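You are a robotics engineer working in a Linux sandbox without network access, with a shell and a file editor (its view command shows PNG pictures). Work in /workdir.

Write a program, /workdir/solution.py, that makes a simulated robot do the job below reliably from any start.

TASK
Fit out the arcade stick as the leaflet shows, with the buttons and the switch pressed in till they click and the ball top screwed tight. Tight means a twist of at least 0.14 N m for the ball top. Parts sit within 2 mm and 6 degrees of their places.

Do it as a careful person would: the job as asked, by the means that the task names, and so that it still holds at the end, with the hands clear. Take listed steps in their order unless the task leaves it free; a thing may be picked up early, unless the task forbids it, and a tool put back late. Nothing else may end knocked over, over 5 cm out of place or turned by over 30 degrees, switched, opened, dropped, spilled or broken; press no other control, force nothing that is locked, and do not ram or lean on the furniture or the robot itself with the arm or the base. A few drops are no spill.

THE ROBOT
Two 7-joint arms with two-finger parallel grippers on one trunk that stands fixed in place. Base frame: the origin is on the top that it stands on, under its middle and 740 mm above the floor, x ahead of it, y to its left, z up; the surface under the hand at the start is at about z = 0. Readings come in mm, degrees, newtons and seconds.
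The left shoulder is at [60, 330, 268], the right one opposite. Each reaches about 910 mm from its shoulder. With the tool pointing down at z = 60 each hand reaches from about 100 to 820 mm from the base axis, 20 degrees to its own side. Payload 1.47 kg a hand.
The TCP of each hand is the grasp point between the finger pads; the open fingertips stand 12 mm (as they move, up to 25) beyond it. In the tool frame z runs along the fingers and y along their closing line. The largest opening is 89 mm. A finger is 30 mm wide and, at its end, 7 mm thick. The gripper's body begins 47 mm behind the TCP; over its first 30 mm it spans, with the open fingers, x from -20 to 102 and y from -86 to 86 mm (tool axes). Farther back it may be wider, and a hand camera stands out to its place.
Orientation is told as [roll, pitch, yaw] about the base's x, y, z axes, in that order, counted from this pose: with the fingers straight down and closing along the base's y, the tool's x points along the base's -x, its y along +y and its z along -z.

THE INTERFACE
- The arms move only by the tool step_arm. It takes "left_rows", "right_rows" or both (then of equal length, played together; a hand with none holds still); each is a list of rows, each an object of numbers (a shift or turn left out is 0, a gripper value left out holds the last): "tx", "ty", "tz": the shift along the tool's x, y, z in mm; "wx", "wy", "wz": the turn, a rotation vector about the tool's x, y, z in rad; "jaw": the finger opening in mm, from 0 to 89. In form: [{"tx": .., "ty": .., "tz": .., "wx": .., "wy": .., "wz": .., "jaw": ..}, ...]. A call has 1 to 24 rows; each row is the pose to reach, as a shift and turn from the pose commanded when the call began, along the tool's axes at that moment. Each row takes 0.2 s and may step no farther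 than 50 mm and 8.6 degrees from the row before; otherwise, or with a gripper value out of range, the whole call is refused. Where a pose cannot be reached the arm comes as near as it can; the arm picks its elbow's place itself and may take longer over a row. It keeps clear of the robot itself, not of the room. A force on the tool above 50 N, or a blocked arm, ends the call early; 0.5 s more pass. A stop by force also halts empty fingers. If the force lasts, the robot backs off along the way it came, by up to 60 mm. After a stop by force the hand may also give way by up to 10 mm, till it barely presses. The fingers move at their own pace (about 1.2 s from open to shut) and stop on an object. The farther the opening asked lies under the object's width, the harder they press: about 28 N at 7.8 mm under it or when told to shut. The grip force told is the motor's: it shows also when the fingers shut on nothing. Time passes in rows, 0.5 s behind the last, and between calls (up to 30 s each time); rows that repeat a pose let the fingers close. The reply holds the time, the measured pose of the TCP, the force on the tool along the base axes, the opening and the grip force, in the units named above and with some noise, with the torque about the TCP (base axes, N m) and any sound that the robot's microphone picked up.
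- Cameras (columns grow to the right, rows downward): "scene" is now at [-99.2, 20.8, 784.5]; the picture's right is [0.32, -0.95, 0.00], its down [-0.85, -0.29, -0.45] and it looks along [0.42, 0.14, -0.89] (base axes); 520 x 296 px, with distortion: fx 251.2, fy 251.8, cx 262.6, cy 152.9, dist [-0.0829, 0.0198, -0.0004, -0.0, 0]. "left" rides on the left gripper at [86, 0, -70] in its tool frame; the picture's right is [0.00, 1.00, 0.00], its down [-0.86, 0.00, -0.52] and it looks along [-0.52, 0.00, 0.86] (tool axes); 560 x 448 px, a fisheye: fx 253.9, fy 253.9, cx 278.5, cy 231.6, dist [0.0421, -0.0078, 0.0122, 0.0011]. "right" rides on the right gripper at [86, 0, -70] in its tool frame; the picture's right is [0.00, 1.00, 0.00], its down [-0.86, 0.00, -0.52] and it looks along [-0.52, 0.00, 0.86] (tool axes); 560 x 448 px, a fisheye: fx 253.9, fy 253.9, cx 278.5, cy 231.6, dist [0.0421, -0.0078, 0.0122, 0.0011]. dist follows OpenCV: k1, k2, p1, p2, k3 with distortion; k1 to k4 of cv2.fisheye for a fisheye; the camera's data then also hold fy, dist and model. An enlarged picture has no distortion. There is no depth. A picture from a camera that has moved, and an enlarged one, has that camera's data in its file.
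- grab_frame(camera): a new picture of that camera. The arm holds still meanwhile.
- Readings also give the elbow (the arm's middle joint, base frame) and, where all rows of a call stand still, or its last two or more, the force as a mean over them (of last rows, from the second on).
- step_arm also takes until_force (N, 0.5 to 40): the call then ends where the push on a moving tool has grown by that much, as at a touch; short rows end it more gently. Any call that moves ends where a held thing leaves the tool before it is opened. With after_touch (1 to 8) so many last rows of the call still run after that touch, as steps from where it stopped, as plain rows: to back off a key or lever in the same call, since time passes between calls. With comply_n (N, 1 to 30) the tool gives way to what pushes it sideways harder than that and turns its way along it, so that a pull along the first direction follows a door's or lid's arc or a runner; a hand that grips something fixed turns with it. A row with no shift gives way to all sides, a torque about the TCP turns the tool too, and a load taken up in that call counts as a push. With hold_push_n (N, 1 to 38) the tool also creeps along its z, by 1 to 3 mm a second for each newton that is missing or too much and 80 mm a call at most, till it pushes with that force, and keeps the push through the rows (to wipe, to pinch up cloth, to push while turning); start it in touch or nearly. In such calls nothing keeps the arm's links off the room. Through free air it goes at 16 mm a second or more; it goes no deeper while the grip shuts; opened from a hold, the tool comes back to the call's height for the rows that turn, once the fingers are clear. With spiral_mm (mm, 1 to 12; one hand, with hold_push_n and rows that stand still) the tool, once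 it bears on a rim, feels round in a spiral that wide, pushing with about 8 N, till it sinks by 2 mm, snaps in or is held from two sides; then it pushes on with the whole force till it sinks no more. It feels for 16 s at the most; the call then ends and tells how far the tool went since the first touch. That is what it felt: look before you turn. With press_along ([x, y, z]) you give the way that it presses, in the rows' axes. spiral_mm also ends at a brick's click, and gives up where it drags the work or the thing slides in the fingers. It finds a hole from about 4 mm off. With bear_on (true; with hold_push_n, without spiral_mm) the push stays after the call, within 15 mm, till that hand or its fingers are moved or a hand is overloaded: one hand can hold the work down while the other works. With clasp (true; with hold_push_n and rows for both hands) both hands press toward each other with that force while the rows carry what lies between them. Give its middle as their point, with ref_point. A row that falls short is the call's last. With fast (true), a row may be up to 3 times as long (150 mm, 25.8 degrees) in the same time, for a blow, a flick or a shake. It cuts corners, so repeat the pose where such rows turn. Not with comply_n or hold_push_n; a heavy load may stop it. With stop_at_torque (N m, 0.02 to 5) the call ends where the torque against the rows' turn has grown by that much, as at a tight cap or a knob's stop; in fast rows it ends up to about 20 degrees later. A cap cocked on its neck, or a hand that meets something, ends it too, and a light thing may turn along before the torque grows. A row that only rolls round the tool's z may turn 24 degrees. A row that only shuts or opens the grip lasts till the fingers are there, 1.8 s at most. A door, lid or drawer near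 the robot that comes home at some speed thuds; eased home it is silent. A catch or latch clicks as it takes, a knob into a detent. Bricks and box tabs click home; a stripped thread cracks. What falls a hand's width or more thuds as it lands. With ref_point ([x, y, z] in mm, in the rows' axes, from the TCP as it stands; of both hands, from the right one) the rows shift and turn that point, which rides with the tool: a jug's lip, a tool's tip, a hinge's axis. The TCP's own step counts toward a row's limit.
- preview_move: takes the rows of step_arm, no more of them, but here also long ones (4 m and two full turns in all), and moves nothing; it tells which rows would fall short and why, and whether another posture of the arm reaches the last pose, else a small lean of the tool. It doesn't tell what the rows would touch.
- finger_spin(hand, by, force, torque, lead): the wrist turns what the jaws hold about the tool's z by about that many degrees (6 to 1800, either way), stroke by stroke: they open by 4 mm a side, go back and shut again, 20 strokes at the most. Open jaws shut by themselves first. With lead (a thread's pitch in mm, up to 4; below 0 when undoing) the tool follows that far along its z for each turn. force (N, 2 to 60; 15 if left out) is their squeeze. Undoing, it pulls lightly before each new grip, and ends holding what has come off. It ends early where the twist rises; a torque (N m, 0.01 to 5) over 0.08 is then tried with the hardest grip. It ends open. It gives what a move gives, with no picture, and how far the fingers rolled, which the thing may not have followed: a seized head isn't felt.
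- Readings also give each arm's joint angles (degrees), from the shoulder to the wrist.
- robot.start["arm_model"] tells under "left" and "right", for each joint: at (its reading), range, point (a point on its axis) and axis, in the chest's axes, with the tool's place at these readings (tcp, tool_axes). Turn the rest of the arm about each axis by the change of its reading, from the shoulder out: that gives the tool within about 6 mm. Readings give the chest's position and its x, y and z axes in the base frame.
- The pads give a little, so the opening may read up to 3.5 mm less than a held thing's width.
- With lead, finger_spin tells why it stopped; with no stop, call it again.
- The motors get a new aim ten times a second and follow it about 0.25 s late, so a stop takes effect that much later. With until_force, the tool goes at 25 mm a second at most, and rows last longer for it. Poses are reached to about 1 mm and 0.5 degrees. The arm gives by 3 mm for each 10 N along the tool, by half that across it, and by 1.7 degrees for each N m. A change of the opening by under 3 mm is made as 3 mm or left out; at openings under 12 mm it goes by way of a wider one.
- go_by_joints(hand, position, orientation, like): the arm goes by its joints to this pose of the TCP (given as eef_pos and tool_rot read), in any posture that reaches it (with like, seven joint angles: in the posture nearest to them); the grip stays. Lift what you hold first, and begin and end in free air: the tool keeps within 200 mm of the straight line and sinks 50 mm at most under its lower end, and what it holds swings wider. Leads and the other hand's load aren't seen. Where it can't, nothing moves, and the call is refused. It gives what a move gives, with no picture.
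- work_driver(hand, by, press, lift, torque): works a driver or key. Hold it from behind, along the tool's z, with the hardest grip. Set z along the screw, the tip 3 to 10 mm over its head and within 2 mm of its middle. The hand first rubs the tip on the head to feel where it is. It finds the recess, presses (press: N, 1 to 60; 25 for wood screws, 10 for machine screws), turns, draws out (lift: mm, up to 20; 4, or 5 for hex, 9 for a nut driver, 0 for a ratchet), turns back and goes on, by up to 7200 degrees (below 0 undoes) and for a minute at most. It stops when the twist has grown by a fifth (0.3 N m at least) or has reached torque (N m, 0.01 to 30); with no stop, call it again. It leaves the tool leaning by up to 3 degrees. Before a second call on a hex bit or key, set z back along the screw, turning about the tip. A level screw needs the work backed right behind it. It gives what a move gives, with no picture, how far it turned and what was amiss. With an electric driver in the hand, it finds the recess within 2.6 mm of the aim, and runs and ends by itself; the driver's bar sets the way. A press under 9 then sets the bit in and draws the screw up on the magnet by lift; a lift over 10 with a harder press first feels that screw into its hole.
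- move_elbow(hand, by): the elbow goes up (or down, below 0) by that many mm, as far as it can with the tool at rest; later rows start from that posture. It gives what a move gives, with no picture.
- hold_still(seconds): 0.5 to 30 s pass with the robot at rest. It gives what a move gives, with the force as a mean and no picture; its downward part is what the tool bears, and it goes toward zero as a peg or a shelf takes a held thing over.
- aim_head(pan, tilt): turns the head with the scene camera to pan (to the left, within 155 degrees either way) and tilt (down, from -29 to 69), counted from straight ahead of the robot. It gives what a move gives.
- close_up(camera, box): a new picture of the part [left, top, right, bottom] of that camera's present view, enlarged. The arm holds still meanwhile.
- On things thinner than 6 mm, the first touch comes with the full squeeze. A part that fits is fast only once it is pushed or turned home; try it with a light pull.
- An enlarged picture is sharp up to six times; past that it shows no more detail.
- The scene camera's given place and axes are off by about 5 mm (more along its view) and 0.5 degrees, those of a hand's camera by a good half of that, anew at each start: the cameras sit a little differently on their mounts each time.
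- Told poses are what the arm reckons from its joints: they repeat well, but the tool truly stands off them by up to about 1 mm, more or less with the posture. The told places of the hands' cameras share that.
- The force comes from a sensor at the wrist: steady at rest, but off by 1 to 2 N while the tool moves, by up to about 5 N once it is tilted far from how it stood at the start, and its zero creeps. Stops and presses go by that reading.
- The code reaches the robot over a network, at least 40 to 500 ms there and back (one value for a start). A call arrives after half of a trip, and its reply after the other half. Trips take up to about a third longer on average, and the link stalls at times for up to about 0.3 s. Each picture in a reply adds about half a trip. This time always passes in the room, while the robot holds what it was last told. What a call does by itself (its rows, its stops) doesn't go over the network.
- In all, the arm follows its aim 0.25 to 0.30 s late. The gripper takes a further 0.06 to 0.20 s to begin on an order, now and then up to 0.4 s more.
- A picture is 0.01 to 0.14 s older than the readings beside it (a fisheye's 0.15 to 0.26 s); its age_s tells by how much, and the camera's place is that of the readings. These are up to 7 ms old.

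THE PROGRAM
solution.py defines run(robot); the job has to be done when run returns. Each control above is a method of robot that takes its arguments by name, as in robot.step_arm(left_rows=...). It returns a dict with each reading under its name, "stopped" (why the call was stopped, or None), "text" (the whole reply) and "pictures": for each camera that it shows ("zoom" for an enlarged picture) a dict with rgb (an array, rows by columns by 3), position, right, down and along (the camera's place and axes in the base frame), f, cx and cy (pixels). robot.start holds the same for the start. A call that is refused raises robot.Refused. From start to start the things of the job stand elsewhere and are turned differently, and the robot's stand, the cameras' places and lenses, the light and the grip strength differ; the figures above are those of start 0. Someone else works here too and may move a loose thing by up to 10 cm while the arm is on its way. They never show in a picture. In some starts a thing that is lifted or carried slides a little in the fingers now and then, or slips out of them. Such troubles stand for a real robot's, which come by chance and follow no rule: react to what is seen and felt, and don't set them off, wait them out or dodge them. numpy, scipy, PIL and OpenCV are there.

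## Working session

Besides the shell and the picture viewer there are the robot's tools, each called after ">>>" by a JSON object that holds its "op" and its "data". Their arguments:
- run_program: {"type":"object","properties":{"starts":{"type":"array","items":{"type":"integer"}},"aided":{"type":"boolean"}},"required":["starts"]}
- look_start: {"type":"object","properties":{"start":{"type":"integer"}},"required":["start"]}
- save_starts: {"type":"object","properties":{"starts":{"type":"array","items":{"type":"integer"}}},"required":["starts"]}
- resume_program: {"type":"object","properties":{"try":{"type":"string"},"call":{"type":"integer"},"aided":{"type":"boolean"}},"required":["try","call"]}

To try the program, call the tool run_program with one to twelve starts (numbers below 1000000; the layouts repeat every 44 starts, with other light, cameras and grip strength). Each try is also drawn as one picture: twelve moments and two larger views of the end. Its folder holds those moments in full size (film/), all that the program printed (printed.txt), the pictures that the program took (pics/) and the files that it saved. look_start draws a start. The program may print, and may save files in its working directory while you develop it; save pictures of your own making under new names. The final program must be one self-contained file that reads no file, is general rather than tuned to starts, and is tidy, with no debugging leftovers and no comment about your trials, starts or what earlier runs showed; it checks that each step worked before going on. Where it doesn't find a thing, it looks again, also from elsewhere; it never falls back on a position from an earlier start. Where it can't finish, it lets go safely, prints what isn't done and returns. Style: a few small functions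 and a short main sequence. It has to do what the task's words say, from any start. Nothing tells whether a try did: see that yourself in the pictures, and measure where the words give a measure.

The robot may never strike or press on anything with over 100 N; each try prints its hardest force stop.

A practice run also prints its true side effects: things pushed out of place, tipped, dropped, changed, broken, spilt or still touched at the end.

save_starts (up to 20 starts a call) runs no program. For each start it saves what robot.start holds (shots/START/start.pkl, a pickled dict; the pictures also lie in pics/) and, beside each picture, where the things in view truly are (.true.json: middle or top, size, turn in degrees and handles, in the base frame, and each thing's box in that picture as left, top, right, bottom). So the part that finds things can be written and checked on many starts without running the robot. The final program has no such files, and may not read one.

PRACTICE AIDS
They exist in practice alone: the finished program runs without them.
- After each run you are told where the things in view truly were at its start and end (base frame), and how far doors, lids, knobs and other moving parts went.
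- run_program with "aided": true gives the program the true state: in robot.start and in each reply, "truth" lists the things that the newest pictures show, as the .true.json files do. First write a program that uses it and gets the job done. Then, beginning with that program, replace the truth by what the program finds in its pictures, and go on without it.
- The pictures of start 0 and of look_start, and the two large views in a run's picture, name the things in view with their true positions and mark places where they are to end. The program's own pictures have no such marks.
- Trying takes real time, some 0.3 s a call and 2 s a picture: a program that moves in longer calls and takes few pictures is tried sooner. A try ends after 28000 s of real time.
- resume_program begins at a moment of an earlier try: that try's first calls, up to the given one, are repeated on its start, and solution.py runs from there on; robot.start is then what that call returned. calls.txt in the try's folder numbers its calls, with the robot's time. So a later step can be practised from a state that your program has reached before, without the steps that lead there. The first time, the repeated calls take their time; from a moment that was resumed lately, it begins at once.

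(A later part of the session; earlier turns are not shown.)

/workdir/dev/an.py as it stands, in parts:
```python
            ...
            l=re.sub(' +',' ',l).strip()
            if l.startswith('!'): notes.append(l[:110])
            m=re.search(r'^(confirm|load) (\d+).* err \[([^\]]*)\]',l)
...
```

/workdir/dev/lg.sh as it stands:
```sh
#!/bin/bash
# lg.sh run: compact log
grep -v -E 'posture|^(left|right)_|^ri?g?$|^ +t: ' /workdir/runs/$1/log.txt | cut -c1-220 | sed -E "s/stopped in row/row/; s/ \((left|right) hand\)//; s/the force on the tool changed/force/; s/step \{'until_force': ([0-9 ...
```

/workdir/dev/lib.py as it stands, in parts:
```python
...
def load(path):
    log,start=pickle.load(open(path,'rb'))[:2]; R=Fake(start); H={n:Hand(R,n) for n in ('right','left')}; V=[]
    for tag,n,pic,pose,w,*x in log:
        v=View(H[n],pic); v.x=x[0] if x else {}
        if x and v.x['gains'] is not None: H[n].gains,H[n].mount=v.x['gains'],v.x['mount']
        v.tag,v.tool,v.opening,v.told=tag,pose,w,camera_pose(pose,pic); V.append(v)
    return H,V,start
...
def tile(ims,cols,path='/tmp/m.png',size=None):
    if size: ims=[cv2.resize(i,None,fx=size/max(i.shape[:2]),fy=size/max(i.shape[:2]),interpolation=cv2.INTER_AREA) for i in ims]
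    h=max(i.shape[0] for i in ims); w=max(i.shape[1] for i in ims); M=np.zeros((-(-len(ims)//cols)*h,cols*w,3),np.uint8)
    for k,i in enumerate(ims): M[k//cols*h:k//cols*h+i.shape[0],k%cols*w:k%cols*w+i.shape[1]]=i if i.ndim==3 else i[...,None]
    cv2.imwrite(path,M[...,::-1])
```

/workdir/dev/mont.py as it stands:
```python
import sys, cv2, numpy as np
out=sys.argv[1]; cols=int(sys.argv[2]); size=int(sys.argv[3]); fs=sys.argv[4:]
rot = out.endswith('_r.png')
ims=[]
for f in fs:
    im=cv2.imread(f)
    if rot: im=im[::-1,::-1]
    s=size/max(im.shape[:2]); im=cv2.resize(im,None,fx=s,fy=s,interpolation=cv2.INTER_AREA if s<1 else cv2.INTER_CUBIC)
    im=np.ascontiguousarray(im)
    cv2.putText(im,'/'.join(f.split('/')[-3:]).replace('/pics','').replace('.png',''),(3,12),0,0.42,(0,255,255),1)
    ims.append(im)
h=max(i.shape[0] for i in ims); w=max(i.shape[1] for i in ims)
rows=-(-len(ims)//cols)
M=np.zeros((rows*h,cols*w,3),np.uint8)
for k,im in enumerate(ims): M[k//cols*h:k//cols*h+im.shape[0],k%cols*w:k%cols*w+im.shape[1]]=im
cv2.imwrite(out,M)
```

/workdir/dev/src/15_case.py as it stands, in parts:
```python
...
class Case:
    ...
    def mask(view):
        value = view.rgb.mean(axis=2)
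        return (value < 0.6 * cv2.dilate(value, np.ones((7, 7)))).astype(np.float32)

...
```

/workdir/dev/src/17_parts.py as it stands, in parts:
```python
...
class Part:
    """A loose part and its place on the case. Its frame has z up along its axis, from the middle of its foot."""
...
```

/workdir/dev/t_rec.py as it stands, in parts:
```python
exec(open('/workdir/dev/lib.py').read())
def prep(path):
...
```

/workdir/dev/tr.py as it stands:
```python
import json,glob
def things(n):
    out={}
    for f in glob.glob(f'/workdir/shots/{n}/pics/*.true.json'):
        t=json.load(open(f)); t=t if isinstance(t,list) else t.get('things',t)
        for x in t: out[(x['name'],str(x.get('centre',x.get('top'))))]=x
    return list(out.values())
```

```bash
cd /workdir
python dev/an.py 022
```

```text
##### 022_start0 calls 672 cpu 82 wall 1531
   purple switch | 133 go_b {} tool; the comma thud | ! 133 set_down it slipped out of the fingers | survey 181 [338.7 120.4 0. ] t0.0 | confirm 215 err -0. 1.9 1.  | ! short 266 right [406.1 232.8 155. ] [406.1 231.6 137.7]
   white S | ! 279 pick_up it is not in the fingers | survey 327 [339.2 121.1 0. ] t0.0 | ! 345 move it slipped out of the fingers | touch 14.5 | ! 349 fasten it does not sit in its opening | survey 399 [338.5 120.5 0. ] t0.0 | ! short 417 left [407.8 96.2 103.8] [413.7 92.5 117.8] | touch 14.3 | ! 426 fasten it does not sit in its opening | survey 476 [339. 120.7 0. ] t0.0 | ! 489 confirm it is not as it first seemed | ! 499 confirm it is not as it first seemed | survey 549 [338.7 120.6 0. ] t0.0 | ! 562 confirm it is not as it first seemed | ! 575 confirm it is not as it first seemed | ! 585 confirm it is not as it first seemed | survey 635 [338.6 120.7 0. ] t0.0 | ! 643 confirm it is not as it first seemed | !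 661 confirm it is not as it first seemed | ! 671 confirm it is not as it first seemed | ! 672 fit_part it has failed too often
   purple switch:195 p4 i5 s1 r31, white S:406 p2 i16 s2
##### 022_start2 calls 674 cpu 74 wall 2146
   purple switch | confirm 83 err -2.6 0.8 -3.1 | ! 85 pick_up the fingers do not get round it | ! short 137 left [406.5 31.4 155. ] [404.9 31.7 145.9]
   white S | load 161 foot moved [-1. 0.2 0.3] turn [ 0.1 -4.5 -0. ] err [-0.8 0.7 0.1] tilt  | ! short 171 right [ 408.3 -103.7 155. ] [ 407.5 -104.3 146.4]
   orange S | ! 185 confirm it is not as it first seemed | ! short 213 left [ 415.1 -149.7 89.7] [ 415. -149.6 80.3] | ! short 215 left [ 407.5 -142.3 107.3] [ 404.7 -142.9 108.3] | ! short 219 left [ 407.4 -143.6 155. ] [ 407.7 -142. 144.1]
   white S | load 243 foot moved [ 2.2 0.4 -0.7] turn [0. 0.1 0. ] err [0.4 0.6 1.1] tilt 0 | ! short 253 right [ 408.8 -178.9 155. ] [ 407.8 -178.9 146.8]
   blue L | load 273 foot moved [0. 0.4 3.4] turn [-0. 0. -0.] err [-0.6 0.3 1. ] tilt 0 | ! short 281 right [345.9 -80.9 155. ] [345.6 -82.3 146.9]
   red L | ! short 314 left [ 360.4 -122.2 155. ] [ 360. -121.2 144.8]
   yellow L | ! short 348 right [ 360.3 -159.6 155. ] [ 359.3 -160.2 147.7]
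   green L | ! short 378 right [ 354.5 -198.1 155. ] [ 352.8 -198.5 148.5]
   yellow L | ! short 407 right [305.6 -82.2 155. ] [304.4 -82.8 147.2]
   green L | ! short 455 right [ 319.9 -120.2 155. ] [ 318.9 -121. 147.7]
   blue L | ! short 484 right [ 319.5 -159.2 155. ] [ 319.6 -159.7 148. ]
   red L | ! short 536 right [ 314.3 -198.4 155. ] [ 312.9 -199.2 148. ]
   black sleeve | ! 552 bring_to_place it slipped out of the fingers | confirm 567 err -0.4 0.5 -2.8 | load 576 foot moved [-0. 0.1 -3.4] turn [-0. -0. -0.] err [-1. 1.1 0.8] tilt 0
   black washer | load 609 err  0.2 -0.3 1.7
   red ball | confirm 635 err -1.9 -0.7 -1.  | ! short 657 right [326.7 6. 130.6] [326.7 6. 125.6] | ! short 659 right [326.7 6. 155. ] [325.1 9.4 158.2]
   purple switch:67 p2 i3 s1, white S:34 s1, orange S:48 i2 s1, white S:34 s1, blue L:28, red L:33 s1, yellow L:34 s1, green L:30 s1, yellow L:29 s1, green L:48 p2 i2 s1, blue L:29 s1, red L:52 p2 i3 s1, black sleeve:47 p2 i2, black washer:38 i2, red ball:53 s1
##### 022_start3 calls 662 cpu 63 wall 1942
   purple switch | ! short 147 left [407.2 32. 155. ] [405.4 32.6 146.1]
   white S | ! short 180 right [ 408.3 -101.7 155. ] [ 407.4 -102.3 146.1]
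   orange S | ! short 209 right [ 408.4 -139.1 155. ] [ 407.3 -140.1 145.5]
   white S | ! short 238 right [ 408.2 -178.1 155. ] [ 407.8 -178.6 147.3]
   blue L | ! short 268 right [346.2 -80.4 155. ] [345. -81.2 146.9]
   red L | ! short 302 left [ 360.1 -121. 155. ] [ 359.4 -120.4 144.4]
   yellow L | ! short 336 right [ 360.1 -159. 155. ] [ 358.5 -159.4 146.7]
   green L | ! short 370 left [ 353.9 -198.5 155. ] [ 353.6 -197.3 143.5]
   yellow L | ! short 400 left [305.7 -81.4 155. ] [305.2 -81. 146.4]
   green L | ! 413 pick_up stopped (left hand): the arm was blocked (arm near the other arm); the commanded pose is now the | ! short 456 right [ 319.2 -119.5 155. ] [ 317.8 -120.1 147. ]
   blue L | ! short 485 right [ 318.6 -158.5 155. ] [ 318.2 -158.3 147.6]
   red L | ! short 545 right [ 314. -198.6 155. ] [ 314.2 -198. 148.8]
   red ball | ! short 645 left [325.8 8.9 130.4] [325.8 8.9 125.4]
   purple switch:77 p3 i3 s1 r2, white S:33, orange S:29 s1, white S:29 s1, blue L:30 s1, red L:34, yellow L:34 s1, green L:34 s1, yellow L:30, green L:56 i2 s1 r8, blue L:29 s1, red L:60 p2 i3 s1, black sleeve:26, black washer:36 i2, red ball:55 s1 r4
##### 022_start5 calls 336 cpu 45 wall 864
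   purple switch | ! 104 confirm it is not as it first seemed | survey 152 [339.6 20.8 0. ] t0.0 | confirm 219 err 1.7 0.5 0.8 | ! 336 fit_part it has failed too often
   purple switch:266 p11 i13
##### 022_start7 calls 854 cpu 78 wall 2189
   purple switch | ! short 120 right [408.2 131.5 155. ] [408.1 131.4 145.6]
   white S | ! 137 pick_up it is not in the fingers | survey 189 [340.9 21. 0. ] t0.0 | case [339.3 19.6] 0.09 moved 2.1 | ! short 215 left [408.2 -4.7 155. ] [407. -3.8 146.2]
   orange S | case [341.3 20.5] -0.38 moved 2.2 | load 346 err  1.8 -0.6 0.8 | ! short 354 right [409.7 -41.7 155. ] [408.9 -42.1 146.7]
   white S | ! short 384 right [408.8 -78.9 155. ] [408.4 -79.7 146.5]
   blue L | load 403 err 1.8 0.3 1.6 | ! short 413 right [347.2 18.6 155. ] [347.3 17.5 147.1]
   red L | ! short 442 right [361.9 -20. 155. ] [361.2 -20.2 147.1]
   yellow L | ! short 471 right [361.7 -58.7 155. ] [361.3 -58.9 147.6]
   green L | ! short 500 right [354.9 -97.8 155. ] [353.4 -98.3 147.1]
   yellow L | ! short 529 right [306. 19.4 155. ] [304.8 18.8 147.5]
   green L | ! short 560 left [319.2 -20.7 155. ] [318.4 -19.2 147. ]
   blue L | case [341.2 20.8] -0.57 moved 1.7 | load 641 foot moved [0. 0.2 3.9] turn [0. 0. 0.] err [ 0.4 -0.3 0.6] tilt 0 | ! short 651 right [319.7 -58.2 155. ] [319.4 -59.7 147. ]
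   red L | case [339.2 20.8] -0.02 moved 2.0 | ! short 688 left [313.2 -99.6 155. ] [312.8 -98.3 145.8]
   purple switch:50 p2 i2, white S:95 i3, orange S:139 r46, white S:30, blue L:29 s1, red L:29 s1, yellow L:29 s1, green L:29 s1, yellow L:29, green L:31, blue L:91 p2 i2 s1 r6, red L:37 i2 s1, black sleeve:68 p2 i5, black washer:38 i2, red ball:60 s1 r7
##### 022_start10 calls 288 cpu 43 wall 871
   purple switch | ! 288 fit_part it has failed too often
   purple switch:217 p12 i12
##### 022_start12 calls 1101 cpu 103 wall 2662
   purple switch | ! short 138 right [356.4 132.7 155. ] [355.7 132.1 145. ]
   white S | ! short 171 right [358.1 -3.1 155. ] [358.1 -4.3 146.8]
   orange S | ! short 214 left [358.7 -43. 155. ] [357.8 -42. 145.9]
   white S | ! short 241 left [359. -80.6 155. ] [358.2 -79.7 146.5]
   blue L | load 269 foot moved [-0. 0. 2.8] turn [-0. 0. 0.] err [-0.4 -0.7 -0.7] tilt 0
   red L | ! short 304 right [310.3 -20.6 155. ] [310. -20.5 147.1]
   yellow L | ! short 333 right [309.8 -59. 155. ] [309.3 -60.1 147.2]
   green L | ! short 368 left [304.6 -99.1 155. ] [303.7 -98.1 145.5]
   yellow L | ! short 402 right [255.7 18.4 155. ] [255.3 18.5 146.9]
   green L | ! short 473 left [269.5 -21.5 155. ] [268.8 -20.9 146.9]
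   blue L | ! short 524 left [270. -60.7 155. ] [269.1 -60.1 145.7]
   red L | ! short 560 right [264.1 -98.5 155. ] [ 262.9 -100. 147.4]
   black sleeve | survey 635 [289.5 19.9 0. ] t0.0 | ! 649 confirm it is not as it first seemed | ! 659 confirm it is not as it first seemed | ! 669 confirm it is not as it first seemed | survey 721 [289.5 19.8 0. ] t0.0 | ! 731 confirm it is not as it first seemed | confirm 741 err -0.1 1.3 -1.7
   black washer | survey 881 [290.3 20.2 0. ] t0.0 | survey 1027 [289.9 20.1 0. ] t0.0
   red ball | ! short 1096 right [277.5 107.2 129. ] [277.5 107.2 124. ]
   purple switch:67 p3 i3, white S:33 s1, orange S:43 s1, white S:27, blue L:37 s1, red L:26, yellow L:29 s1, green L:35, yellow L:34 s1, green L:71 p2 i2 s1 r8, blue L:51 p2 i2 s1, red L:36 s1, black sleeve:250 p3 i13 r9, black washer:250 i11 r17, red ball:41 s1
##### 022_start15 calls 806 cpu 86 wall 2133
   purple switch | ! 135 confirm it is not as it first seemed | ! short 201 left [406.6 131.4 155. ] [405.9 132.2 146.5]
   white S | ! short 233 right [407.5 -3.3 155. ] [406.8 -3.8 146.1]
   orange S | ! short 267 left [407.8 -43.1 155. ] [407.4 -42.3 146.2]
   white S | ! short 302 right [406.7 -78.8 155. ] [405.6 -80. 147.6]
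   blue L | ! short 331 right [345.3 17.5 155. ] [344.7 17.5 147.2]
   red L | ! short 370 right [359.8 -21.3 155. ] [360.1 -22.3 147.4]
   yellow L | ! short 403 left [360.1 -61.1 155. ] [359.1 -59.7 144.5]
   green L | ! short 432 left [ 354.4 -100.1 155. ] [353.5 -98.2 145.2]
   yellow L | ! short 467 left [305.8 17.6 155. ] [304.7 18.2 147.4]
   green L | ! short 498 left [319.4 -21.8 155. ] [318.9 -20.7 147.4]
   blue L | ! short 530 right [318.6 -59.6 155. ] [318. -60.6 147.6]
   red L | ! short 569 right [312.8 -98.3 155. ] [311.9 -99.1 147.4]
   black sleeve | survey 650 [338.8 19.5 0. ] t0.0
   purple switch:131 p6 i7, white S:32, orange S:34 s1, white S:35, blue L:29 s1, red L:39 i2, yellow L:33, green L:29 s1, yellow L:35, green L:31 s1, blue L:32, red L:39 i2 s1, black sleeve:138 p2 i7 r5, black washer:37 i2, red ball:62 s1 r9
```

```bash
cd /workdir; sed -i "s/if l.startswith('!'): notes/if l.startswith('!') and not re.search(r'short.*155\\\\. \\\\]',l): notes/" dev/an.py; dev/lg.sh 022_start0 | grep -v '~ swing' | sed -n '1,100p' | cut -c1-150
```

```text
survey 71 [339.4 120.9 0. ] t0.0
== the purple switch call 71 t=115
 merit the purple switch 0.91
 inspect 89 [ 190. -200. 2.] left [ 195.9 -189.3 7.4] t83.9
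92x uf10 [ 191.4 -202.5 75.7] F [-0.1 0.1 0.2] w 34.0 
 confirm 94 [ 195.9 -189.6 7.6] t83.6 moved [ 0. -0.2 0.2] err [0.5 1.1 0.8] tilt 84
95x uf8 [ 191.4 -203. 50.9] F [ 0. -0.2 0.3] w 34.0 
96x uf6 [ 191.2 -202.9 31.3] F [ 0. 0.1 -0.3] w 34.0 
 picked 98 left hold [-22. 0. 16.8] t90.4 lean 6 w 22.1
133x go_b {} [512. 189.7 264.1] F [0. 0.3 0.1] w 10.0 stopped: the held thing left the tool; the comma thud
 ! 133 set_down it slipped out of the fingers
 merit the purple switch 0.00
 inspect 137 [512. 189.7 0. ] None
survey 181 [338.7 120.4 0. ] t0.0
 merit the purple switch 0.89
 inspect 185 [482. 308. 2.] left [477.5 297.3 9.5] t84.1
189x uf10 [480.2 301.2 77.4] F [ 0.5 -0.2 -0.3] w 27.6 
 confirm 191 [477.4 297.7 10.3] t85.3 moved [-0.1 0.4 0.8] err [-1.2 -0.2 0.2] tilt 84
192x uf8 [480.8 303. 53.4] F [ 0.2 -0.4 -0.1] w 28.1 
193x uf6 [481.4 301.6 33.6] F [ 0.2 -0.3 0. ] w 27.6 
 picked 195 left hold [ 0. 22.9 7.5] t89.8 lean 5 w 16.1
198x uf5 [ 152.2 -141.8 39.2] F [ 0.1 0. -0.3] w 16.1 
199x step {'until_force': 2.5} [ 152.1 -141.4 33.6] F [ 0.1 -0.4 0.2] w 16.1 row 8: force 
 merit the purple switch 0.87
 inspect 205 [ 152. -136. 0.] left [ 152. -145.6 10.1] t84.4
213x uf10 [ 151.1 -121.1 76.6] F [-1. 0.2 -0.5] w 27.6 
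 confirm 215 [ 152.3 -145.1 11. ] t84.9 moved [0.3 0.5 0.9] err [-0. 1.9 1. ] tilt 84
216x uf8 [ 151.9 -119.5 52.2] F [-0.3 0.2 -0.2] w 27.6 
217x uf6 [ 151. -119. 32.1] F [-0.6 0.1 -0.1] w 27.6 
 picked 219 right hold [ 0.1 18.8 27.9] t120.2 lean 25 w 16.1
234x uf5 [157.4 127.2 34. ] F [-0.1 -0.2 -0.6] w 16.1 
235x step {'until_force': 2.5} [157.1 128.1 29.7] F [ 0.2 0. -0.1] w 16.1 row 6: force 
 merit the purple switch 0.85
 inspect 241 [176. 128. 0.] right [177. 128. -0.2] t1.4
244x uf10 [177.1 128. 83.9] F [-0.8 0.2 0. ] w 33.6 
 confirm 246 [177. 128.1 0.2] t0.5 moved [ 0.2 -0.1 0.5] err [-0.1 0. 0.2] tilt 0
247x uf8 [177.4 127.4 58.2] F [-0.6 0.4 0.5] w 33.6 
248x uf6 [176.7 128.5 38.7] F [-0.6 0.1 0. ] w 33.6 
 picked 250 right hold [ 0.6 0. 38.5] t179.5 lean 0 w 22.1
 case [339.8 119.7] -0.00 moved 1.3
 load 255 foot moved [-0. 0.2 0.2] turn [-0. -0. 0.] err [-0.5 -0.3 -0.7] tilt 1
257x uf5 [406.7 231.8 91.9] F [-0.6 0.2 0.1] w 22.1 row 6: force 
258x step {'hold_push_n': 8, 'spiral_mm': 4} [406.3 231.9 80.1] F [-0.7 0.6 1.3] w 22.1 row 3: it sank and bears again, or i 
259x uf5 [406.3 231.7 83.3] F [-0.4 0.5 0.1] w 22.1 
263x uf4 [406.3 231.9 87.5] F [-0.4 -0.1 1. ] w 0.0 row 9: force 
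 touch 0.2
264x step {'hold_push_n': 18} [406.5 232.2 87. ] F [-5.3 -7.5 18.1] w 0.0 
265x step {'hold_push_n': 25} [406.1 232.8 86. ] F [ -8.4 -11.9 24.9] w 0.0 snap
 ! short 266 right [406.1 232.8 155. ] [406.1 231.6 137.7]
== the white small button call 266 t=419
 merit the white small button 0.99
 inspect 271 [468. -22. 2.] right [467.1 -22.4 0.9] t0.3
274x uf10 [468. -21.7 89.5] F [-0.7 0. 0. ] w 39.1 
 confirm 276 [467.4 -22.2 0.3] t0.8 moved [ 0.3 0.2 -0.6] err [-0.7 -0. -0.2] tilt 0
277x uf8 [467.2 -22. 62.2] F [-0.5 0. 0.4] w 39.1 
278x uf6 [467.6 -22.1 42.3] F [-1.2 -0.1 -0.1] w 39.1 
 ! 279 pick_up it is not in the fingers
 merit the white small button 0.19
 inspect 284 [467.7 -22.2 0. ] None
survey 327 [339.2 121.1 0. ] t0.0
 merit the white small button 1.00
 inspect 330 [494. 42. 2.] left [494.1 43.5 1.1] t0.3
333x uf10 [494.7 43.2 88.3] F [0.2 0.1 0.5] w 39.1 
 confirm 335 [494.6 43.1 0.4] t0.5 moved [ 0.5 -0.4 -0.7] err [-0.4 1. -0.1] tilt 0
336x uf8 [494. 43.5 62.3] F [-0.3 0.1 0.3] w 39.1 
337x uf6 [495. 42.7 42.7] F [ 0.1 -0.1 0.3] w 39.1 
 picked 339 left hold [ 0.4 0. 42.3] t179.8 lean 0 w 26.4
 case [339.1 120.8] 0.03 moved 0.3
 load 344 foot moved [-0. 0.1 -0.5] turn [ 0. -0. 0.] err [0.3 0.8 1.4] tilt 1
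345x step {} [406.7 97.5 102.8] F [-0.1 0.3 0.5] w 15.1 row 2: the held thing left the tool; 
 ! 345 move it slipped out of the fingers
349x uf4 [406.9 96.9 101.8] F [-0.5 0.1 1.7] w 0.0 row 24: force 
 touch 14.5
 ! 349 fasten it does not sit in its opening
 merit the white small button 0.28
 inspect 354 [406.7 97.5 55. ] None
survey 399 [338.5 120.5 0. ] t0.0
 merit the white small button 0.79
 inspect 402 [320. -86. 2.] left [323.5 -81.7 3.7] t2.3
405x uf10 [323. -81.1 90.8] F [ 0.2 -0.2 0.2] w 38.9 
 confirm 407 [322.3 -80.8 4.7] t1.2 moved [-0.9 0.5 1. ] err [-0.5 1.1 0.2] tilt 0
408x uf8 [323. -80.2 66.5] F [-0.1 -0.4 0.7] w 38.9 
409x uf6 [322.6 -81.6 46.8] F [-0.1 0.1 0.5] w 38.9 
 picked 411 left hold [ 0.2 -0.7 42.1] t179.6 lean 0 w 26.8
 case [339.3 120.5] 0.03 moved 0.7
 load 416 foot moved [0.1 0.1 0.6] turn [ 0. -0. 0.] err [-0.3 0.4 -0.3] tilt 0
 ! short 417 left [407.8 96.2 103.8] [413.7 92.5 117.8]
418x uf5 [415.1 92.5 115.7] F [-0.1 0.3 -0.1] w 26.8 row 3: force 
419x step {'hold_push_n': 8, 'spiral_mm': 4} [421.9 85.1 109.8] F [8.4 3.4 7.9] w 26.8 
420x uf5 [423.1 82.2 107. ] F [-0.2 0.4 0.7] w 26.8 row 4: force 
421x step {'hold_push_n': 8, 'spiral_mm': 4} [433.7 75.9 89.4] F [-0.7 0.2 1. ] w 26.8 row 3: it sank and bears again, or is 
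422x uf5 [434.9 77. 89.5] F [ 0. -0.2 0.4] w 26.8 
426x uf4 [407.3 96.7 101.6] F [-0.2 -0.1 0.8] w 0.0 row 4: force 
 touch 14.3
 ! 426 fasten it does not sit in its opening
 merit the white small button 0.15
 inspect 431 [407.3 96.5 55. ] None
survey 476 [339. 120.7 0. ] t0.0
 merit the white small button 0.46
 merit the white small button 0.91
```

```bash
cd /workdir; cat > dev/t_raw.py <<'E'
# t_raw.py run size cols calls...: raw pictures
exec(open('/workdir/dev/lib.py').read())
H,V,s=load(f'/workdir/runs/{sys.argv[1]}/views.pkl'); ims=[]
for n in map(int,sys.argv[4:]):
    v=min(V,key=lambda v:abs(v.tag[1]-n)); im=v.picture['rgb'].copy(); cv2.putText(im,str(v.tag[1]),(4,24),0,.8,(255,255,0),2); ims.append(im)
tile(ims,int(sys.argv[3]),size=int(sys.argv[2]))
E
dev/lg.sh 022_start0 | grep -v '~ swing' | sed -n '101,125p' | cut -c1-150; python dev/t_raw.py 022_start0 380 4 344 354 414 416 431 484 489 494
```

```text
 inspect 484 [456. 112. 2.] left [451.5 97.5 13.4] t85.3
487x uf10 [458.8 108.2 81.5] F [ 0. -0.2 0.1] w 39.1 
 ! 489 confirm it is not as it first seemed
 merit the white small button 1.00
 inspect 494 [452.6 110.9 2. ] left [452.4 97.9 14. ] t85.5
497x uf10 [460.8 109.7 82.3] F [-0.1 -0.4 0.1] w 39.1 
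 ! 499 confirm it is not as it first seemed
 merit the white small button 0.29
 inspect 504 [453.5 111.4 2. ] None
survey 549 [338.7 120.6 0. ] t0.0
 merit the white small button 0.49
 merit the white small button 0.91
 inspect 557 [456. 112. 2.] left [451.2 97.4 13.4] t85.4
560x uf10 [459.6 108.9 81.2] F [-0.1 -0.3 0.3] w 39.1 
 ! 562 confirm it is not as it first seemed
 merit the white small button 0.44
 merit the white small button 0.94
 inspect 570 [452.4 110.8 2. ] left [451.7 98.1 11.9] t84.3
573x uf10 [459.3 109.2 80.9] F [ 0.2 -0.6 0.2] w 39.1 
 ! 575 confirm it is not as it first seemed
 merit the white small button 0.87
 inspect 580 [452.8 111.5 2. ] left [451.3 98.2 12.3] t85.1
583x uf10 [459.4 108.8 79.5] F [ 0.2 -0.3 0.3] w 39.1 
 ! 585 confirm it is not as it first seemed
 merit the white small button 0.29
```

View /tmp/m.png

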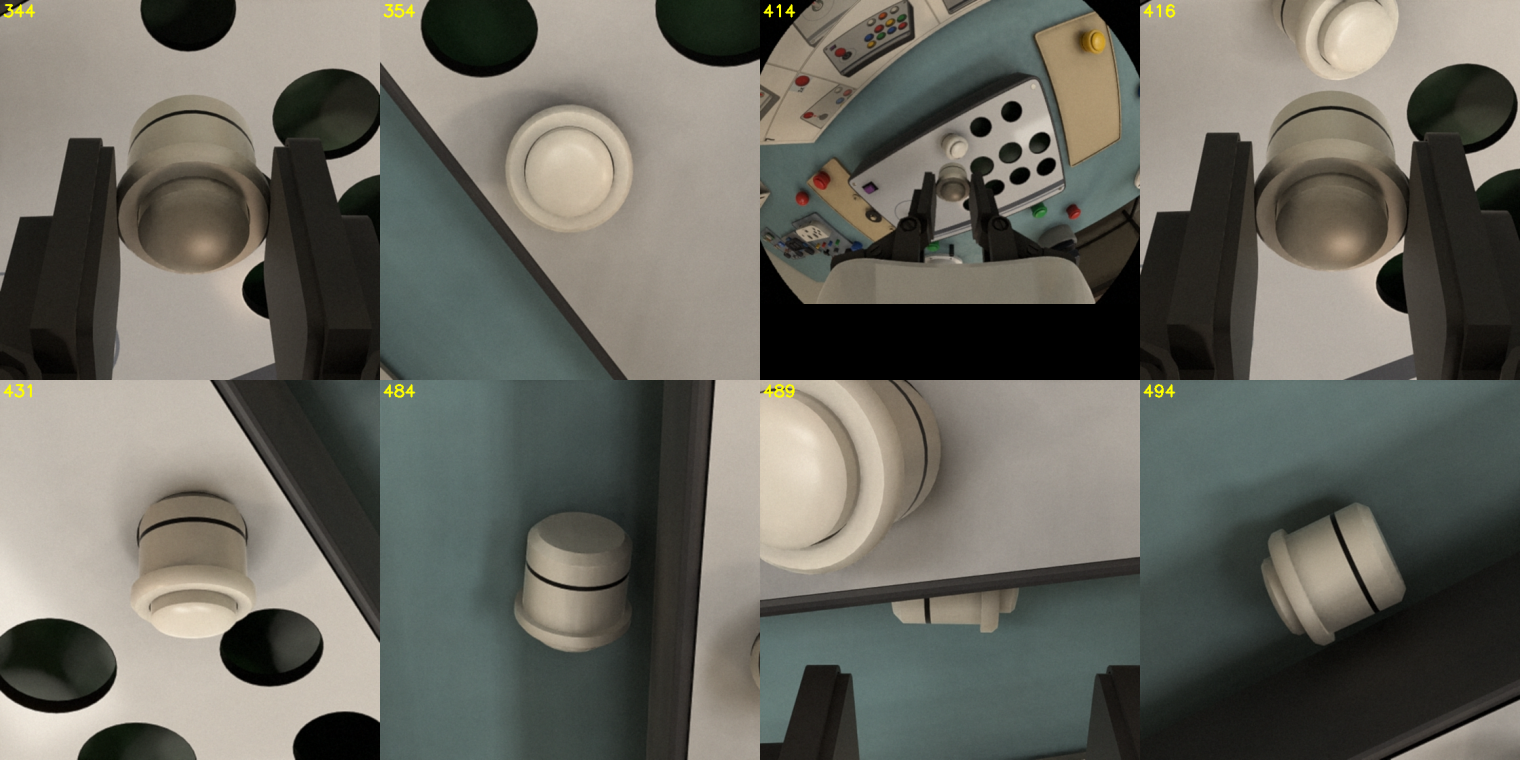

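```bash
cd /workdir; for r in 10 5 15; do echo $r; dev/lg.sh 022_start$r | sed -n '/purple switch call/,/white small button call/p' | grep -E 'inspect|picked|2.5\}' | cut -c1-100 | sed -E 's/F \[.*//; s/step \{.*\}/down/' | head -21; done; dev/lg.sh 022_start0 | grep '~ swing' | awk 'NR%4==1' | cut -c1-150
```

```text
10
 inspect 75 [420. 70. 2.] left [420.2 80.8 6.1] t84.2
 picked 84 left hold [-22.3 0.1 10.9] t89.7 lean 6 w 22.0
88x down [466.6 368.1 31. ] 
 inspect 94 [464. 368. 0.] left [475.5 367.3 5.3] t85.2
 picked 103 left hold [-21.7 -0.1 16.1] t90.2 lean 5 w 22.0
106x down [461.1 368.2 30.1] 
 inspect 112 [464. 368. 0.] left [474.1 369.7 4.8] t83.6
 picked 121 left hold [-21.9 0. 16.5] t90.2 lean 6 w 22.0
124x down [460.5 368. 30.3] 
 inspect 130 [464. 368. 0.] left [474.2 367.7 7. ] t83.5
 picked 139 left hold [-21.4 -0.1 16.7] t90.0 lean 6 w 22.0
142x down [460.4 367.8 29.7] 
 inspect 148 [464. 368. 0.] left [474.7 368.3 6.5] t84.1
 picked 157 left hold [-21.6 0.1 16.9] t90.1 lean 6 w 22.0
160x down [460.4 367.9 29.3] 
 inspect 166 [464. 368. 0.] left [475.4 368.1 6.9] t82.8
 picked 175 left hold [-21.6 -0.1 17.3] t90.2 lean 6 w 22.0
178x down [460.3 368.4 29.7] 
 inspect 184 [464. 368. 0.] left [474. 369.8 4.4] t83.4
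 picked 193 left hold [-21.4 -0. 17.1] t89.9 lean 6 w 22.0
196x down [460.3 367.9 29.8] 
5
 inspect 74 [484. -58. 2.] left [488.3 -50.6 6.6] t83.4
 picked 90 right hold [-26.1 -0. 17.8] t105.0 lean 9 w 21.9
93x down [198.6 -85.2 34.8] 
 inspect 99 [200. -88. 0.] right [206.5 -98.6 7.4] t83.6
 inspect 109 [201.3 -89. 0. ] None
 inspect 155 [152. -66. 2.] left [158.2 -74.6 5.8] t84.2
 picked 164 left hold [-22.2 -0.1 7.3] t90.2 lean 6 w 21.9
169x down [589.4 439.9 29.9] 
 inspect 176 [584. 440. 0.] left [594.9 440.2 7. ] t83.7
 picked 187 left hold [-21.4 0.2 21.9] t105.1 lean 10 w 21.9
190x down [504.6 435.1 31.1] 
 inspect 196 [512. 440. 0.] left [521.5 444.9 6.9] t84.0
 picked 205 left hold [-20.9 -0. 21.8] t104.8 lean 9 w 21.9
208x down [504.6 435.5 30.1] 
 inspect 214 [512. 440. 0.] left [522.8 445.3 6.2] t85.1
 picked 223 left hold [-21.1 0. 22.9] t105.1 lean 12 w 22.4
226x down [503.4 434.1 31. ] 
 inspect 232 [512. 440. 0.] left [520.6 445.1 4.4] t83.6
 picked 241 left hold [-20.8 0. 21.7] t105.0 lean 10 w 21.9
244x down [505. 436.1 29.8] 
 inspect 250 [512. 440. 0.] left [519.4 444.3 1. ] t81.7
15
 inspect 74 [ 290. -208. 2.] left [ 301.2 -205.4 9.1] t82.8
 picked 83 left hold [-26.4 0. 17.5] t105.0 lean 9 w 21.8
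88x down [532.4 439.3 34.8] 
 inspect 94 [536. 440. 0.] left [545.7 446.3 6.8] t84.4
 picked 103 left hold [-21.1 0. 21.7] t104.7 lean 10 w 22.6
106x down [529.3 436.1 30.6] 
 inspect 112 [536. 440. 0.] left [545.7 444.6 7.1] t83.6
 picked 121 left hold [-21. 0. 22.2] t105.3 lean 10 w 21.8
124x down [528.1 435.3 29.7] 
 inspect 130 [536. 440. 0.] left [544.1 446.5 4.5] t83.6
 inspect 142 [534.8 440.8 0. ] left [545.1 444.6 4.6] t85.8
 picked 152 left hold [-21. -0. 22.5] t105.1 lean 10 w 21.8
155x down [552.2 411.3 29.8] 
 inspect 161 [560. 416. 0.] left [569.9 422.4 6.8] t84.2
 picked 170 left hold [-22.2 0.1 31.2] t135.3 lean 40 w 21.8
173x down [500.5 436.1 31.9] 
 inspect 179 [512. 416. 0.] left [510.7 418.2 1.6] t1.1
 picked 188 left hold [-0.1 -0.5 38.6] t179.8 lean 0 w 15.9
 ~ swing 72 left it found no way [ 42. -22. 3. 120. 1. 82. -1.] -> [ 82. 10. 0. 117. -0. 53. -128.] [ 129.4 -164.9 154.9]
 ~ swing 78 left it found no way [ 42. -22. 3. 120. 1. 82. -1.] -> [ 82. 5. 0. 90. -0. 86. -128.] [ 129.4 -165. 360. ]
 ~ swing 99 left it found no way [ 75. 16. 1. 111. 4. 48. -35.] -> [ 81. 13. 0. 113. -4. 59. 143.] [ 153.7 -156.9 155. ]
 ~ swing 106 left it found no way [ 82. 8. -1. 85. -4. 91. 141.] -> [ 81. 13. 0. 113. -4. 59. 143.] [ 153.7 -156.9 155. ]
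 ~ swing 116 left it found no way [ 45. -5. 5. 112. -2. 75. 71.] -> [ 81. 17. 0. 107. -4. 60. 143.] [ 153.7 -180.9 155. ]
 ~ swing 123 left it found no way [ 77. 13. 5. 78. -5. 93. 142.] -> [ 81. 17. 0. 107. -4. 60. 143.] [ 153.7 -180.9 155. ]
 ~ swing 220 right it found no way [ 72. -22. 2. 150. -7. 76. -15.] -> [102. 16. 0. 122. -61. 75. 138.] [157.2 128.1 155. ]
 ~ swing 226 right it found no way [ 70. -13. 2. 129. -7. 88. -17.] -> [104. 0. 0. 110. -57. 92. 115.] [157.2 128.1 360. ]
```

```bash
cd /workdir; grep -m3 go_by runs/022_start0/calls.txt | cut -c1-300; sed -n 70,76p runs/022_start0/calls.txt | cut -c1-200; cat runs/02[12]_start*/log.txt | grep -E '[~!] swing' | sed -E 's/.*(left|right) .*(\[.*\]) -> (\[.*\]) (\[.*\])/\1 \3 \4/; s/ +/ /g' | sort | uniq -c | sort -k2,2 -k3 | awk '{$1=$1};1' | cut -c1-90 | awk '{k=$2 $3 $4; if(!(k in s)){s[k]=1; print}}' | head -60; dev/lg.sh 022_start3 | sed -n '/green large button call 400/,+14p' | cut -c1-170
```

```text
1 1.8 s go_by_joints
2 3.7 s go_by_joints
3 6.3 s go_by_joints
70 111.6 s grab_frame
71 115.2 s go_by_joints
72 119.2 s go_by_joints
73 120.4 s go_by_joints
74 121.9 s go_by_joints
75 123.1 s go_by_joints
76 124.8 s go_by_joints
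1 left [ -2. -3. 0. 136. -23. 40. -0.] [509.8 387.2 155. ]
3 left [ 40. -18. 0. 148. -0. 50. 70.] [328.2 108.3 155. ]
2 left [ 50. -10. 0. 127. -0. 63. 81.] [327.3 8.6 229.9]
5 left [ 8. -37. 0. 155. 89. 81. -118.] [330. 60. 380.]
2 left [ 81. 13. 0. 100. -4. 72. 143.] [ 153.7 -181. 230. ]
4 left [ 82. 10. 0. 117. -0. 53. -128.] [ 129.4 -164.9 154.9]
1 left [102. 29. 0. 102. -40. 96. 146.] [ 130.8 -100.2 155. ]
4 left [106. 15. 0. 124. -58. 77. 140.] [ 127.5 -112. 155. ]
1 left [106. 3. 0. 113. -0. 64. 16.] [ -72. -136. 230.]
7 left [106. 8. 0. 120. -0. 52. 16.] [ -72. -136. 155.]
2 left [107. 7. 0. 122. -56. 83. 132.] [ 127.6 -112. 230. ]
2 left [109. -1. 0. 111. -55. 95. 117.] [ 127.5 -112. 360. ]
6 left [79. 44. 0. 65. -0. 71. 79.] [ 187.5 -325.4 155. ]
2 right [ -48. 12. 0. 128. 57. 78. -141.] [ 455.8 -486.2 155. ]
1 right [ -49. 4. 0. 126. 55. 84. -132.] [ 455.9 -486.1 230. ]
1 right [ 124. -46. 0. 167. 0. 60. -146.] [ -72. -136. 155.]
1 right [ 79. 15. 0. 114. -87. 40. 116.] [278.5 261.7 230. ]
4 right [ 81. 19. 0. 117. 83. 17. -100.] [160.6 282.3 155. ]
2 right [ 82. 16. 0. 75. 0. 89. -128.] [134.1 216.9 360. ]
2 right [ 87. 10. 0. 104. -0. 66. -154.] [ 92. 192.6 230. ]
5 right [ 91. 10. 0. 117. 0. 53. -44.] [ 53.7 169.5 154.9]
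3 right [102. 16. 0. 122. -61. 75. 138.] [157.2 128.1 155. ]
2 right [103. 17. 0. 122. -61. 76. 139.] [151.9 128. 155. ]
2 right [103. 8. 0. 120. -59. 81. 129.] [157.3 128. 230. ]
2 right [104. 0. 0. 110. -57. 92. 115.] [157.2 128.1 360. ]
2 right [104. 9. 0. 120. -58. 81. 130.] [152. 128. 230.]
1 right [105. 1. 0. 110. -57. 92. 116.] [151.9 128. 360. ]
2 right [107. -3. 0. 120. -0. 63. 17.] [-72. 104. 230.]
6 right [107. 2. 0. 127. -0. 51. 17.] [-72. 104. 155.]
2 right [82. 16. 0. 75. 0. 89. 52.] [134.1 216.9 360. ]
== the green large button call 400 t=662
 merit the green large button 0.96
 inspect 405 [ 52. 172. 2.] left [ 54.1 170. 0.7] t0.8
413x go_b {} [228.9 162.5 188.6] F [-9.8 3. -1.2] w 69.3 stopped: the arm was blocked (arm near the other 
 ! 413 pick_up stopped: the arm was blocked (arm near the other arm); the commanded pose is now the measured one
 merit the green large button 0.95
 inspect 416 [ 54. 169.8 2. ] right [ 53.6 169.6 -0.4] t0.3
 ~ swing 417 right it found no way [ 83. 11. 0. 116. 0. 53. 83.] -> [ 91. 10. 0. 117. 0. 53. -44.] [ 53.7 169.5 154.9]
 ~ swing 418 right it found no way [ 83. 11. 0. 116. 0. 53. 83.] -> [ 91. 6. 0. 110. 0. 64. -44.] [ 53.6 169.6 230. ]
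 ~ swing 420 right it found no way [ 82. 7. 1. 109. 0. 65. 83.] -> [ 91. 10. 0. 117. 0. 53. -44.] [ 53.7 169.5 154.9]
 ~ swing 422 right it found no way [ 82. 7. 1. 109. 0. 65. 83.] -> [ 91. 6. 0. 110. 0. 64. -44.] [ 53.6 169.6 230. ]
 ~ swing 424 right it found no way [ 78. 5. 14. 90. -1. 86. -44.] -> [ 91. 10. 0. 117. 0. 53. -44.] [ 53.7 169.5 154.9]
 ~ swing 426 right it found no way [75. 6. 8. 89. -1. 86. 83.] -> [ 91. 10. 0. 117. 0. 53. -44.] [ 53.7 169.5 154.9]
 ~ swing 428 right it found no way [75. 6. 8. 89. -1. 86. 83.] -> [ 91. 5. 0. 90. 0. 86. -44.] [ 53.6 169.6 360. ]
 ~ swing 432 right it found no way [ 52. -6. 3. 114. 0. 72. -22.] -> [ 91. 10. 0. 117. 0. 53. -44.] [ 53.7 169.5 154.9]
```

```bash
cd /workdir; sed -n '/green large button call 400/,+30p' runs/022_start3/log.txt | cut -c1-190 | head -24;  sed -n 400,416p runs/022_start3/calls.txt | tr '\n' ';'; grep -c posture runs/022_start*/log.txt
```

```text
== the green large button call 400 t=662
   merit the green large button 0.96
  inspect 405 [ 52. 172.   2.] left [ 54.1 170.    0.7] t0.8
    413 go_b {} [228.9 162.5 188.6] F [-9.8  3.  -1.2] w 69.3 stopped (left hand): the arm was blocked (arm near the other 
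  ! 413 pick_up stopped (left hand): the arm was blocked (arm near the other arm); the commanded pose is now the measured one
   merit the green large button 0.95
  inspect 416 [ 54.  169.8   2. ] right [ 53.6 169.6  -0.4] t0.3
  ~ swing 417 right it found no way [ 83.  11.   0. 116.   0.  53.  83.] -> [ 91.  10.   0. 117.   0.  53. -44.] [ 53.7 169.5 154.9]
  ~ swing 418 right it found no way [ 83.  11.   0. 116.   0.  53.  83.] -> [ 91.   6.   0. 110.   0.  64. -44.] [ 53.6 169.6 230. ]
  ~ swing 420 right it found no way [ 82.   7.   1. 109.   0.  65.  83.] -> [ 91.  10.   0. 117.   0.  53. -44.] [ 53.7 169.5 154.9]
  ~ swing 422 right it found no way [ 82.   7.   1. 109.   0.  65.  83.] -> [ 91.   6.   0. 110.   0.  64. -44.] [ 53.6 169.6 230. ]
  ~ swing 424 right it found no way [ 78.   5.  14.  90.  -1.  86. -44.] -> [ 91.  10.   0. 117.   0.  53. -44.] [ 53.7 169.5 154.9]
  ~ swing 426 right it found no way [75.  6.  8. 89. -1. 86. 83.] -> [ 91.  10.   0. 117.   0.  53. -44.] [ 53.7 169.5 154.9]
  ~ swing 428 right it found no way [75.  6.  8. 89. -1. 86. 83.] -> [ 91.   5.   0.  90.   0.  86. -44.] [ 53.6 169.6 360. ]
  ~ swing 432 right it found no way [ 52.  -6.   3. 114.   0.  72. -22.] -> [ 91.  10.   0. 117.   0.  53. -44.] [ 53.7 169.5 154.9]
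    435 step {'until_force': 10} [ 53.5 169.5  86.4] F [-0.1 -0.5  0.5] w 45.1  
  confirm 437 [ 54.2 169.5   0.1] t0.7 moved [ 0.5 -0.1  0.6] err [ 0.   0.5 -0.4] tilt 0
    438 step {'until_force': 8} [ 53.8 169.1  60.7] F [ 0.3 -0.2  0.6] w 45.1  
    439 step {'until_force': 6} [ 53.6 169.7  42.4] F [ 0.  -0.2  0.4] w 45.1  
  picked 441 right hold [-0.4  0.2 42.2] t180.0 lean 0 w 32.8
  case [339.5 -79.3] 0.13 moved 0.5
  load 446 foot moved [ 0.   0.3 -0.4] turn [ 0. -0. -0.] err [-0.4  0.4  0.7] tilt 0
    448 step {'until_force': 5} [ 319.1 -119.8   94.6] F [-0.6 -0.7  1.2] w 32.8 stopped in row 5 (right hand): the force on the tool changed 
    449 step {'hold_push_n': 8, 'spiral_mm': 4} [ 318.2 -120.7   80. ] F [0.9 0.  1.3] w 32.8 stopped in row 3 (right hand): it sank and bears again, or i 
400 664.5 s go_by_joints;401 666.5 s step_arm;402 667.6 s hold_still;403 667.7 s close_up;404 670.4 s go_by_joints;405 672.3 s go_by_joints;406 673.9 s go_by_joints;407 675.5 s go_by_joints;408 677.0 s go_by_joints;409 678.9 s go_by_joints;410 681.2 s go_by_joints;411 682.6 s go_by_joints;412 686.7 s go_by_joints;413 687.8 s hold_still;414 687.9 s close_up;415 690.3 s go_by_joints;416 691.2 s go_by_joints;runs/022_start0/log.txt:13
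runs/022_start10/log.txt:1
runs/022_start12/log.txt:28
runs/022_start15/log.txt:14
runs/022_start2/log.txt:11
runs/022_start3/log.txt:10
runs/022_start5/log.txt:3
runs/022_start7/log.txt:9
```

```bash
cd /workdir; dev/lg.sh 022_start12 | sed -n '/black sleeve call/,/red ball call/p' | grep -E 'merit the black (sleeve|washer)|inspect|picked|survey|==|!' | cut -c1-100 | sed -E 's/ merit the black /m:/' | tr '\n' ';' | sed 's/; inspect/\n inspect/g' | cut -c1-200
```

```text
== the black sleeve call 560 t=975;m:sleeve 0.34
 inspect 565 [428. 174. 2.] None;m:sleeve 0.58;m:washer 0.72
 inspect 575 [310. 208. 2.] None;m:sleeve 0.44;m:washer -0.05;m:sleeve 0.38
 inspect 582 [242. 440. 2.] None;m:sleeve 0.18
 inspect 586 [52. 2. 2.] None;m:sleeve 0.16
 inspect 589 [38. 24. 2.] None;survey 635 [289.5 19.9 0. ] t0.0;m:sleeve 0.65;m:washer 0.00;m:sleeve 0.77;m:washer 0.00
 inspect 643 [428. 172. 2.] left [425.4 183.7 6.5] t91.8; ! 649 confirm it is not as it first seemed;m:sleeve 0.82;m:washer 0.07
 inspect 654 [427.9 168.5 2. ] left [432.7 151. 1.7] t82.4; ! 659 confirm it is not as it first seemed;m:sleeve 0.98;m:washer 0.14
 inspect 664 [429.4 166. 2. ] left [424.9 185.1 5.4] t91.1; ! 669 confirm it is not as it first seemed;m:sleeve 0.72;m:washer 0.49;m:sleeve 0.33
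 inspect 677 [427.8 169.8 2. ] None;survey 721 [289.5 19.8 0. ] t0.0;m:sleeve 0.80;m:washer 0.00
 inspect 725 [428. 170. 2.] left [426.4 184.1 8.5] t88.5; ! 731 confirm it is not as it first seemed;m:sleeve 0.99;m:washer 0.14
 inspect 736 [429.4 168.9 2. ] left [430.7 154.2 5.3] t89.6; picked 745 left hold [22.7 0.1 32.6] t90.1 lean 2 w 11.6;m:sleeve 0.96;m:washer 0.00
 inspect 754 [152. 8. 0.] left [158.9 20.8 4.3] t87.6; picked 763 left hold [-24.5 0.1 27.2] t120.4 lean 30 w 11.6;m:sleeve 0.82;m:washer 0.21
 inspect 789 [152. -88. 0.] left [151.9 -87.3 0.1] t3.4; picked 798 left hold [-0.3 -0.2 45.4] t179.4 lean 1 w 12.4;== the black washer call 810 t=1374;m:washer -0.06
 inspect 813 [300. 216. 2.] None;m:washer 0.09
 inspect 821 [44. 6. 2.] None;m:washer -0.07
 inspect 828 [230. 448. 2.] None;m:washer -0.34
 inspect 833 [-70. -18. 2.] None;m:washer 0.03
 inspect 836 [ 218. -104. 57.] None;survey 881 [290.3 20.2 0. ] t0.0;m:washer 0.70;m:sleeve 0.28;m:washer -0.06
 inspect 887 [300. 216. 2.] None;m:washer 0.00
 inspect 890 [230. 448. 2.] None;m:washer -0.00
 inspect 974 [-72. -16. 2.] None;m:washer 0.17
 inspect 978 [ 216. -104. 57.] None;m:washer -0.03
 inspect 984 [228. 678. 2.] None;survey 1027 [289.9 20.1 0. ] t0.0;m:washer 0.94;m:sleeve 0.23
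 inspect 1030 [300. 216. 2.] left [300.6 216.7 11.3] t0.1; picked 1039 left hold [-0.1 0.2 22.1] t179.8 lean 0 w 36.4;== the red ball call 1060 t=1794;
```

```bash
cd /workdir; cat > dev/t_mask.py <<'E'
# t_mask.py run SHAPE colour calls...: pictures with masks
exec(open('/workdir/dev/lib.py').read())
H,V,s=load(f'/workdir/runs/{sys.argv[1]}/views.pkl'); ims=[]; p=Part(eval(sys.argv[2]),sys.argv[3],None); ms=[]
for n in map(int,sys.argv[4:]):
    v=min(V,key=lambda v:abs(v.tag[1]-n)); im=v.picture['rgb'].copy(); cv2.putText(im,str(v.tag[1]),(4,34),0,1.2,(255,255,0),3); ims.append(im); ms.append(np.uint8(255*p.mask(v)))
tile(ims+ms,len(ims),size=min(1500//len(ims),300))
E
python dev/t_mask.py 022_start12 SLEEVE black 565 649 659 669 677 731; cp /tmp/m.png /tmp/m1.png; python dev/t_mask.py 022_start12 WASHER black 575 813 884 887 1030 1036; python dev/mont.py /tmp/m2.png 1 1500 /tmp/m1.png /tmp/m.png; python -c "
import cv2,numpy as np
cv2.imwrite('/tmp/m2.png',np.vstack([cv2.imread('/tmp/m1.png'),cv2.imread('/tmp/m.png')]))"
```

```text
(no output)
```

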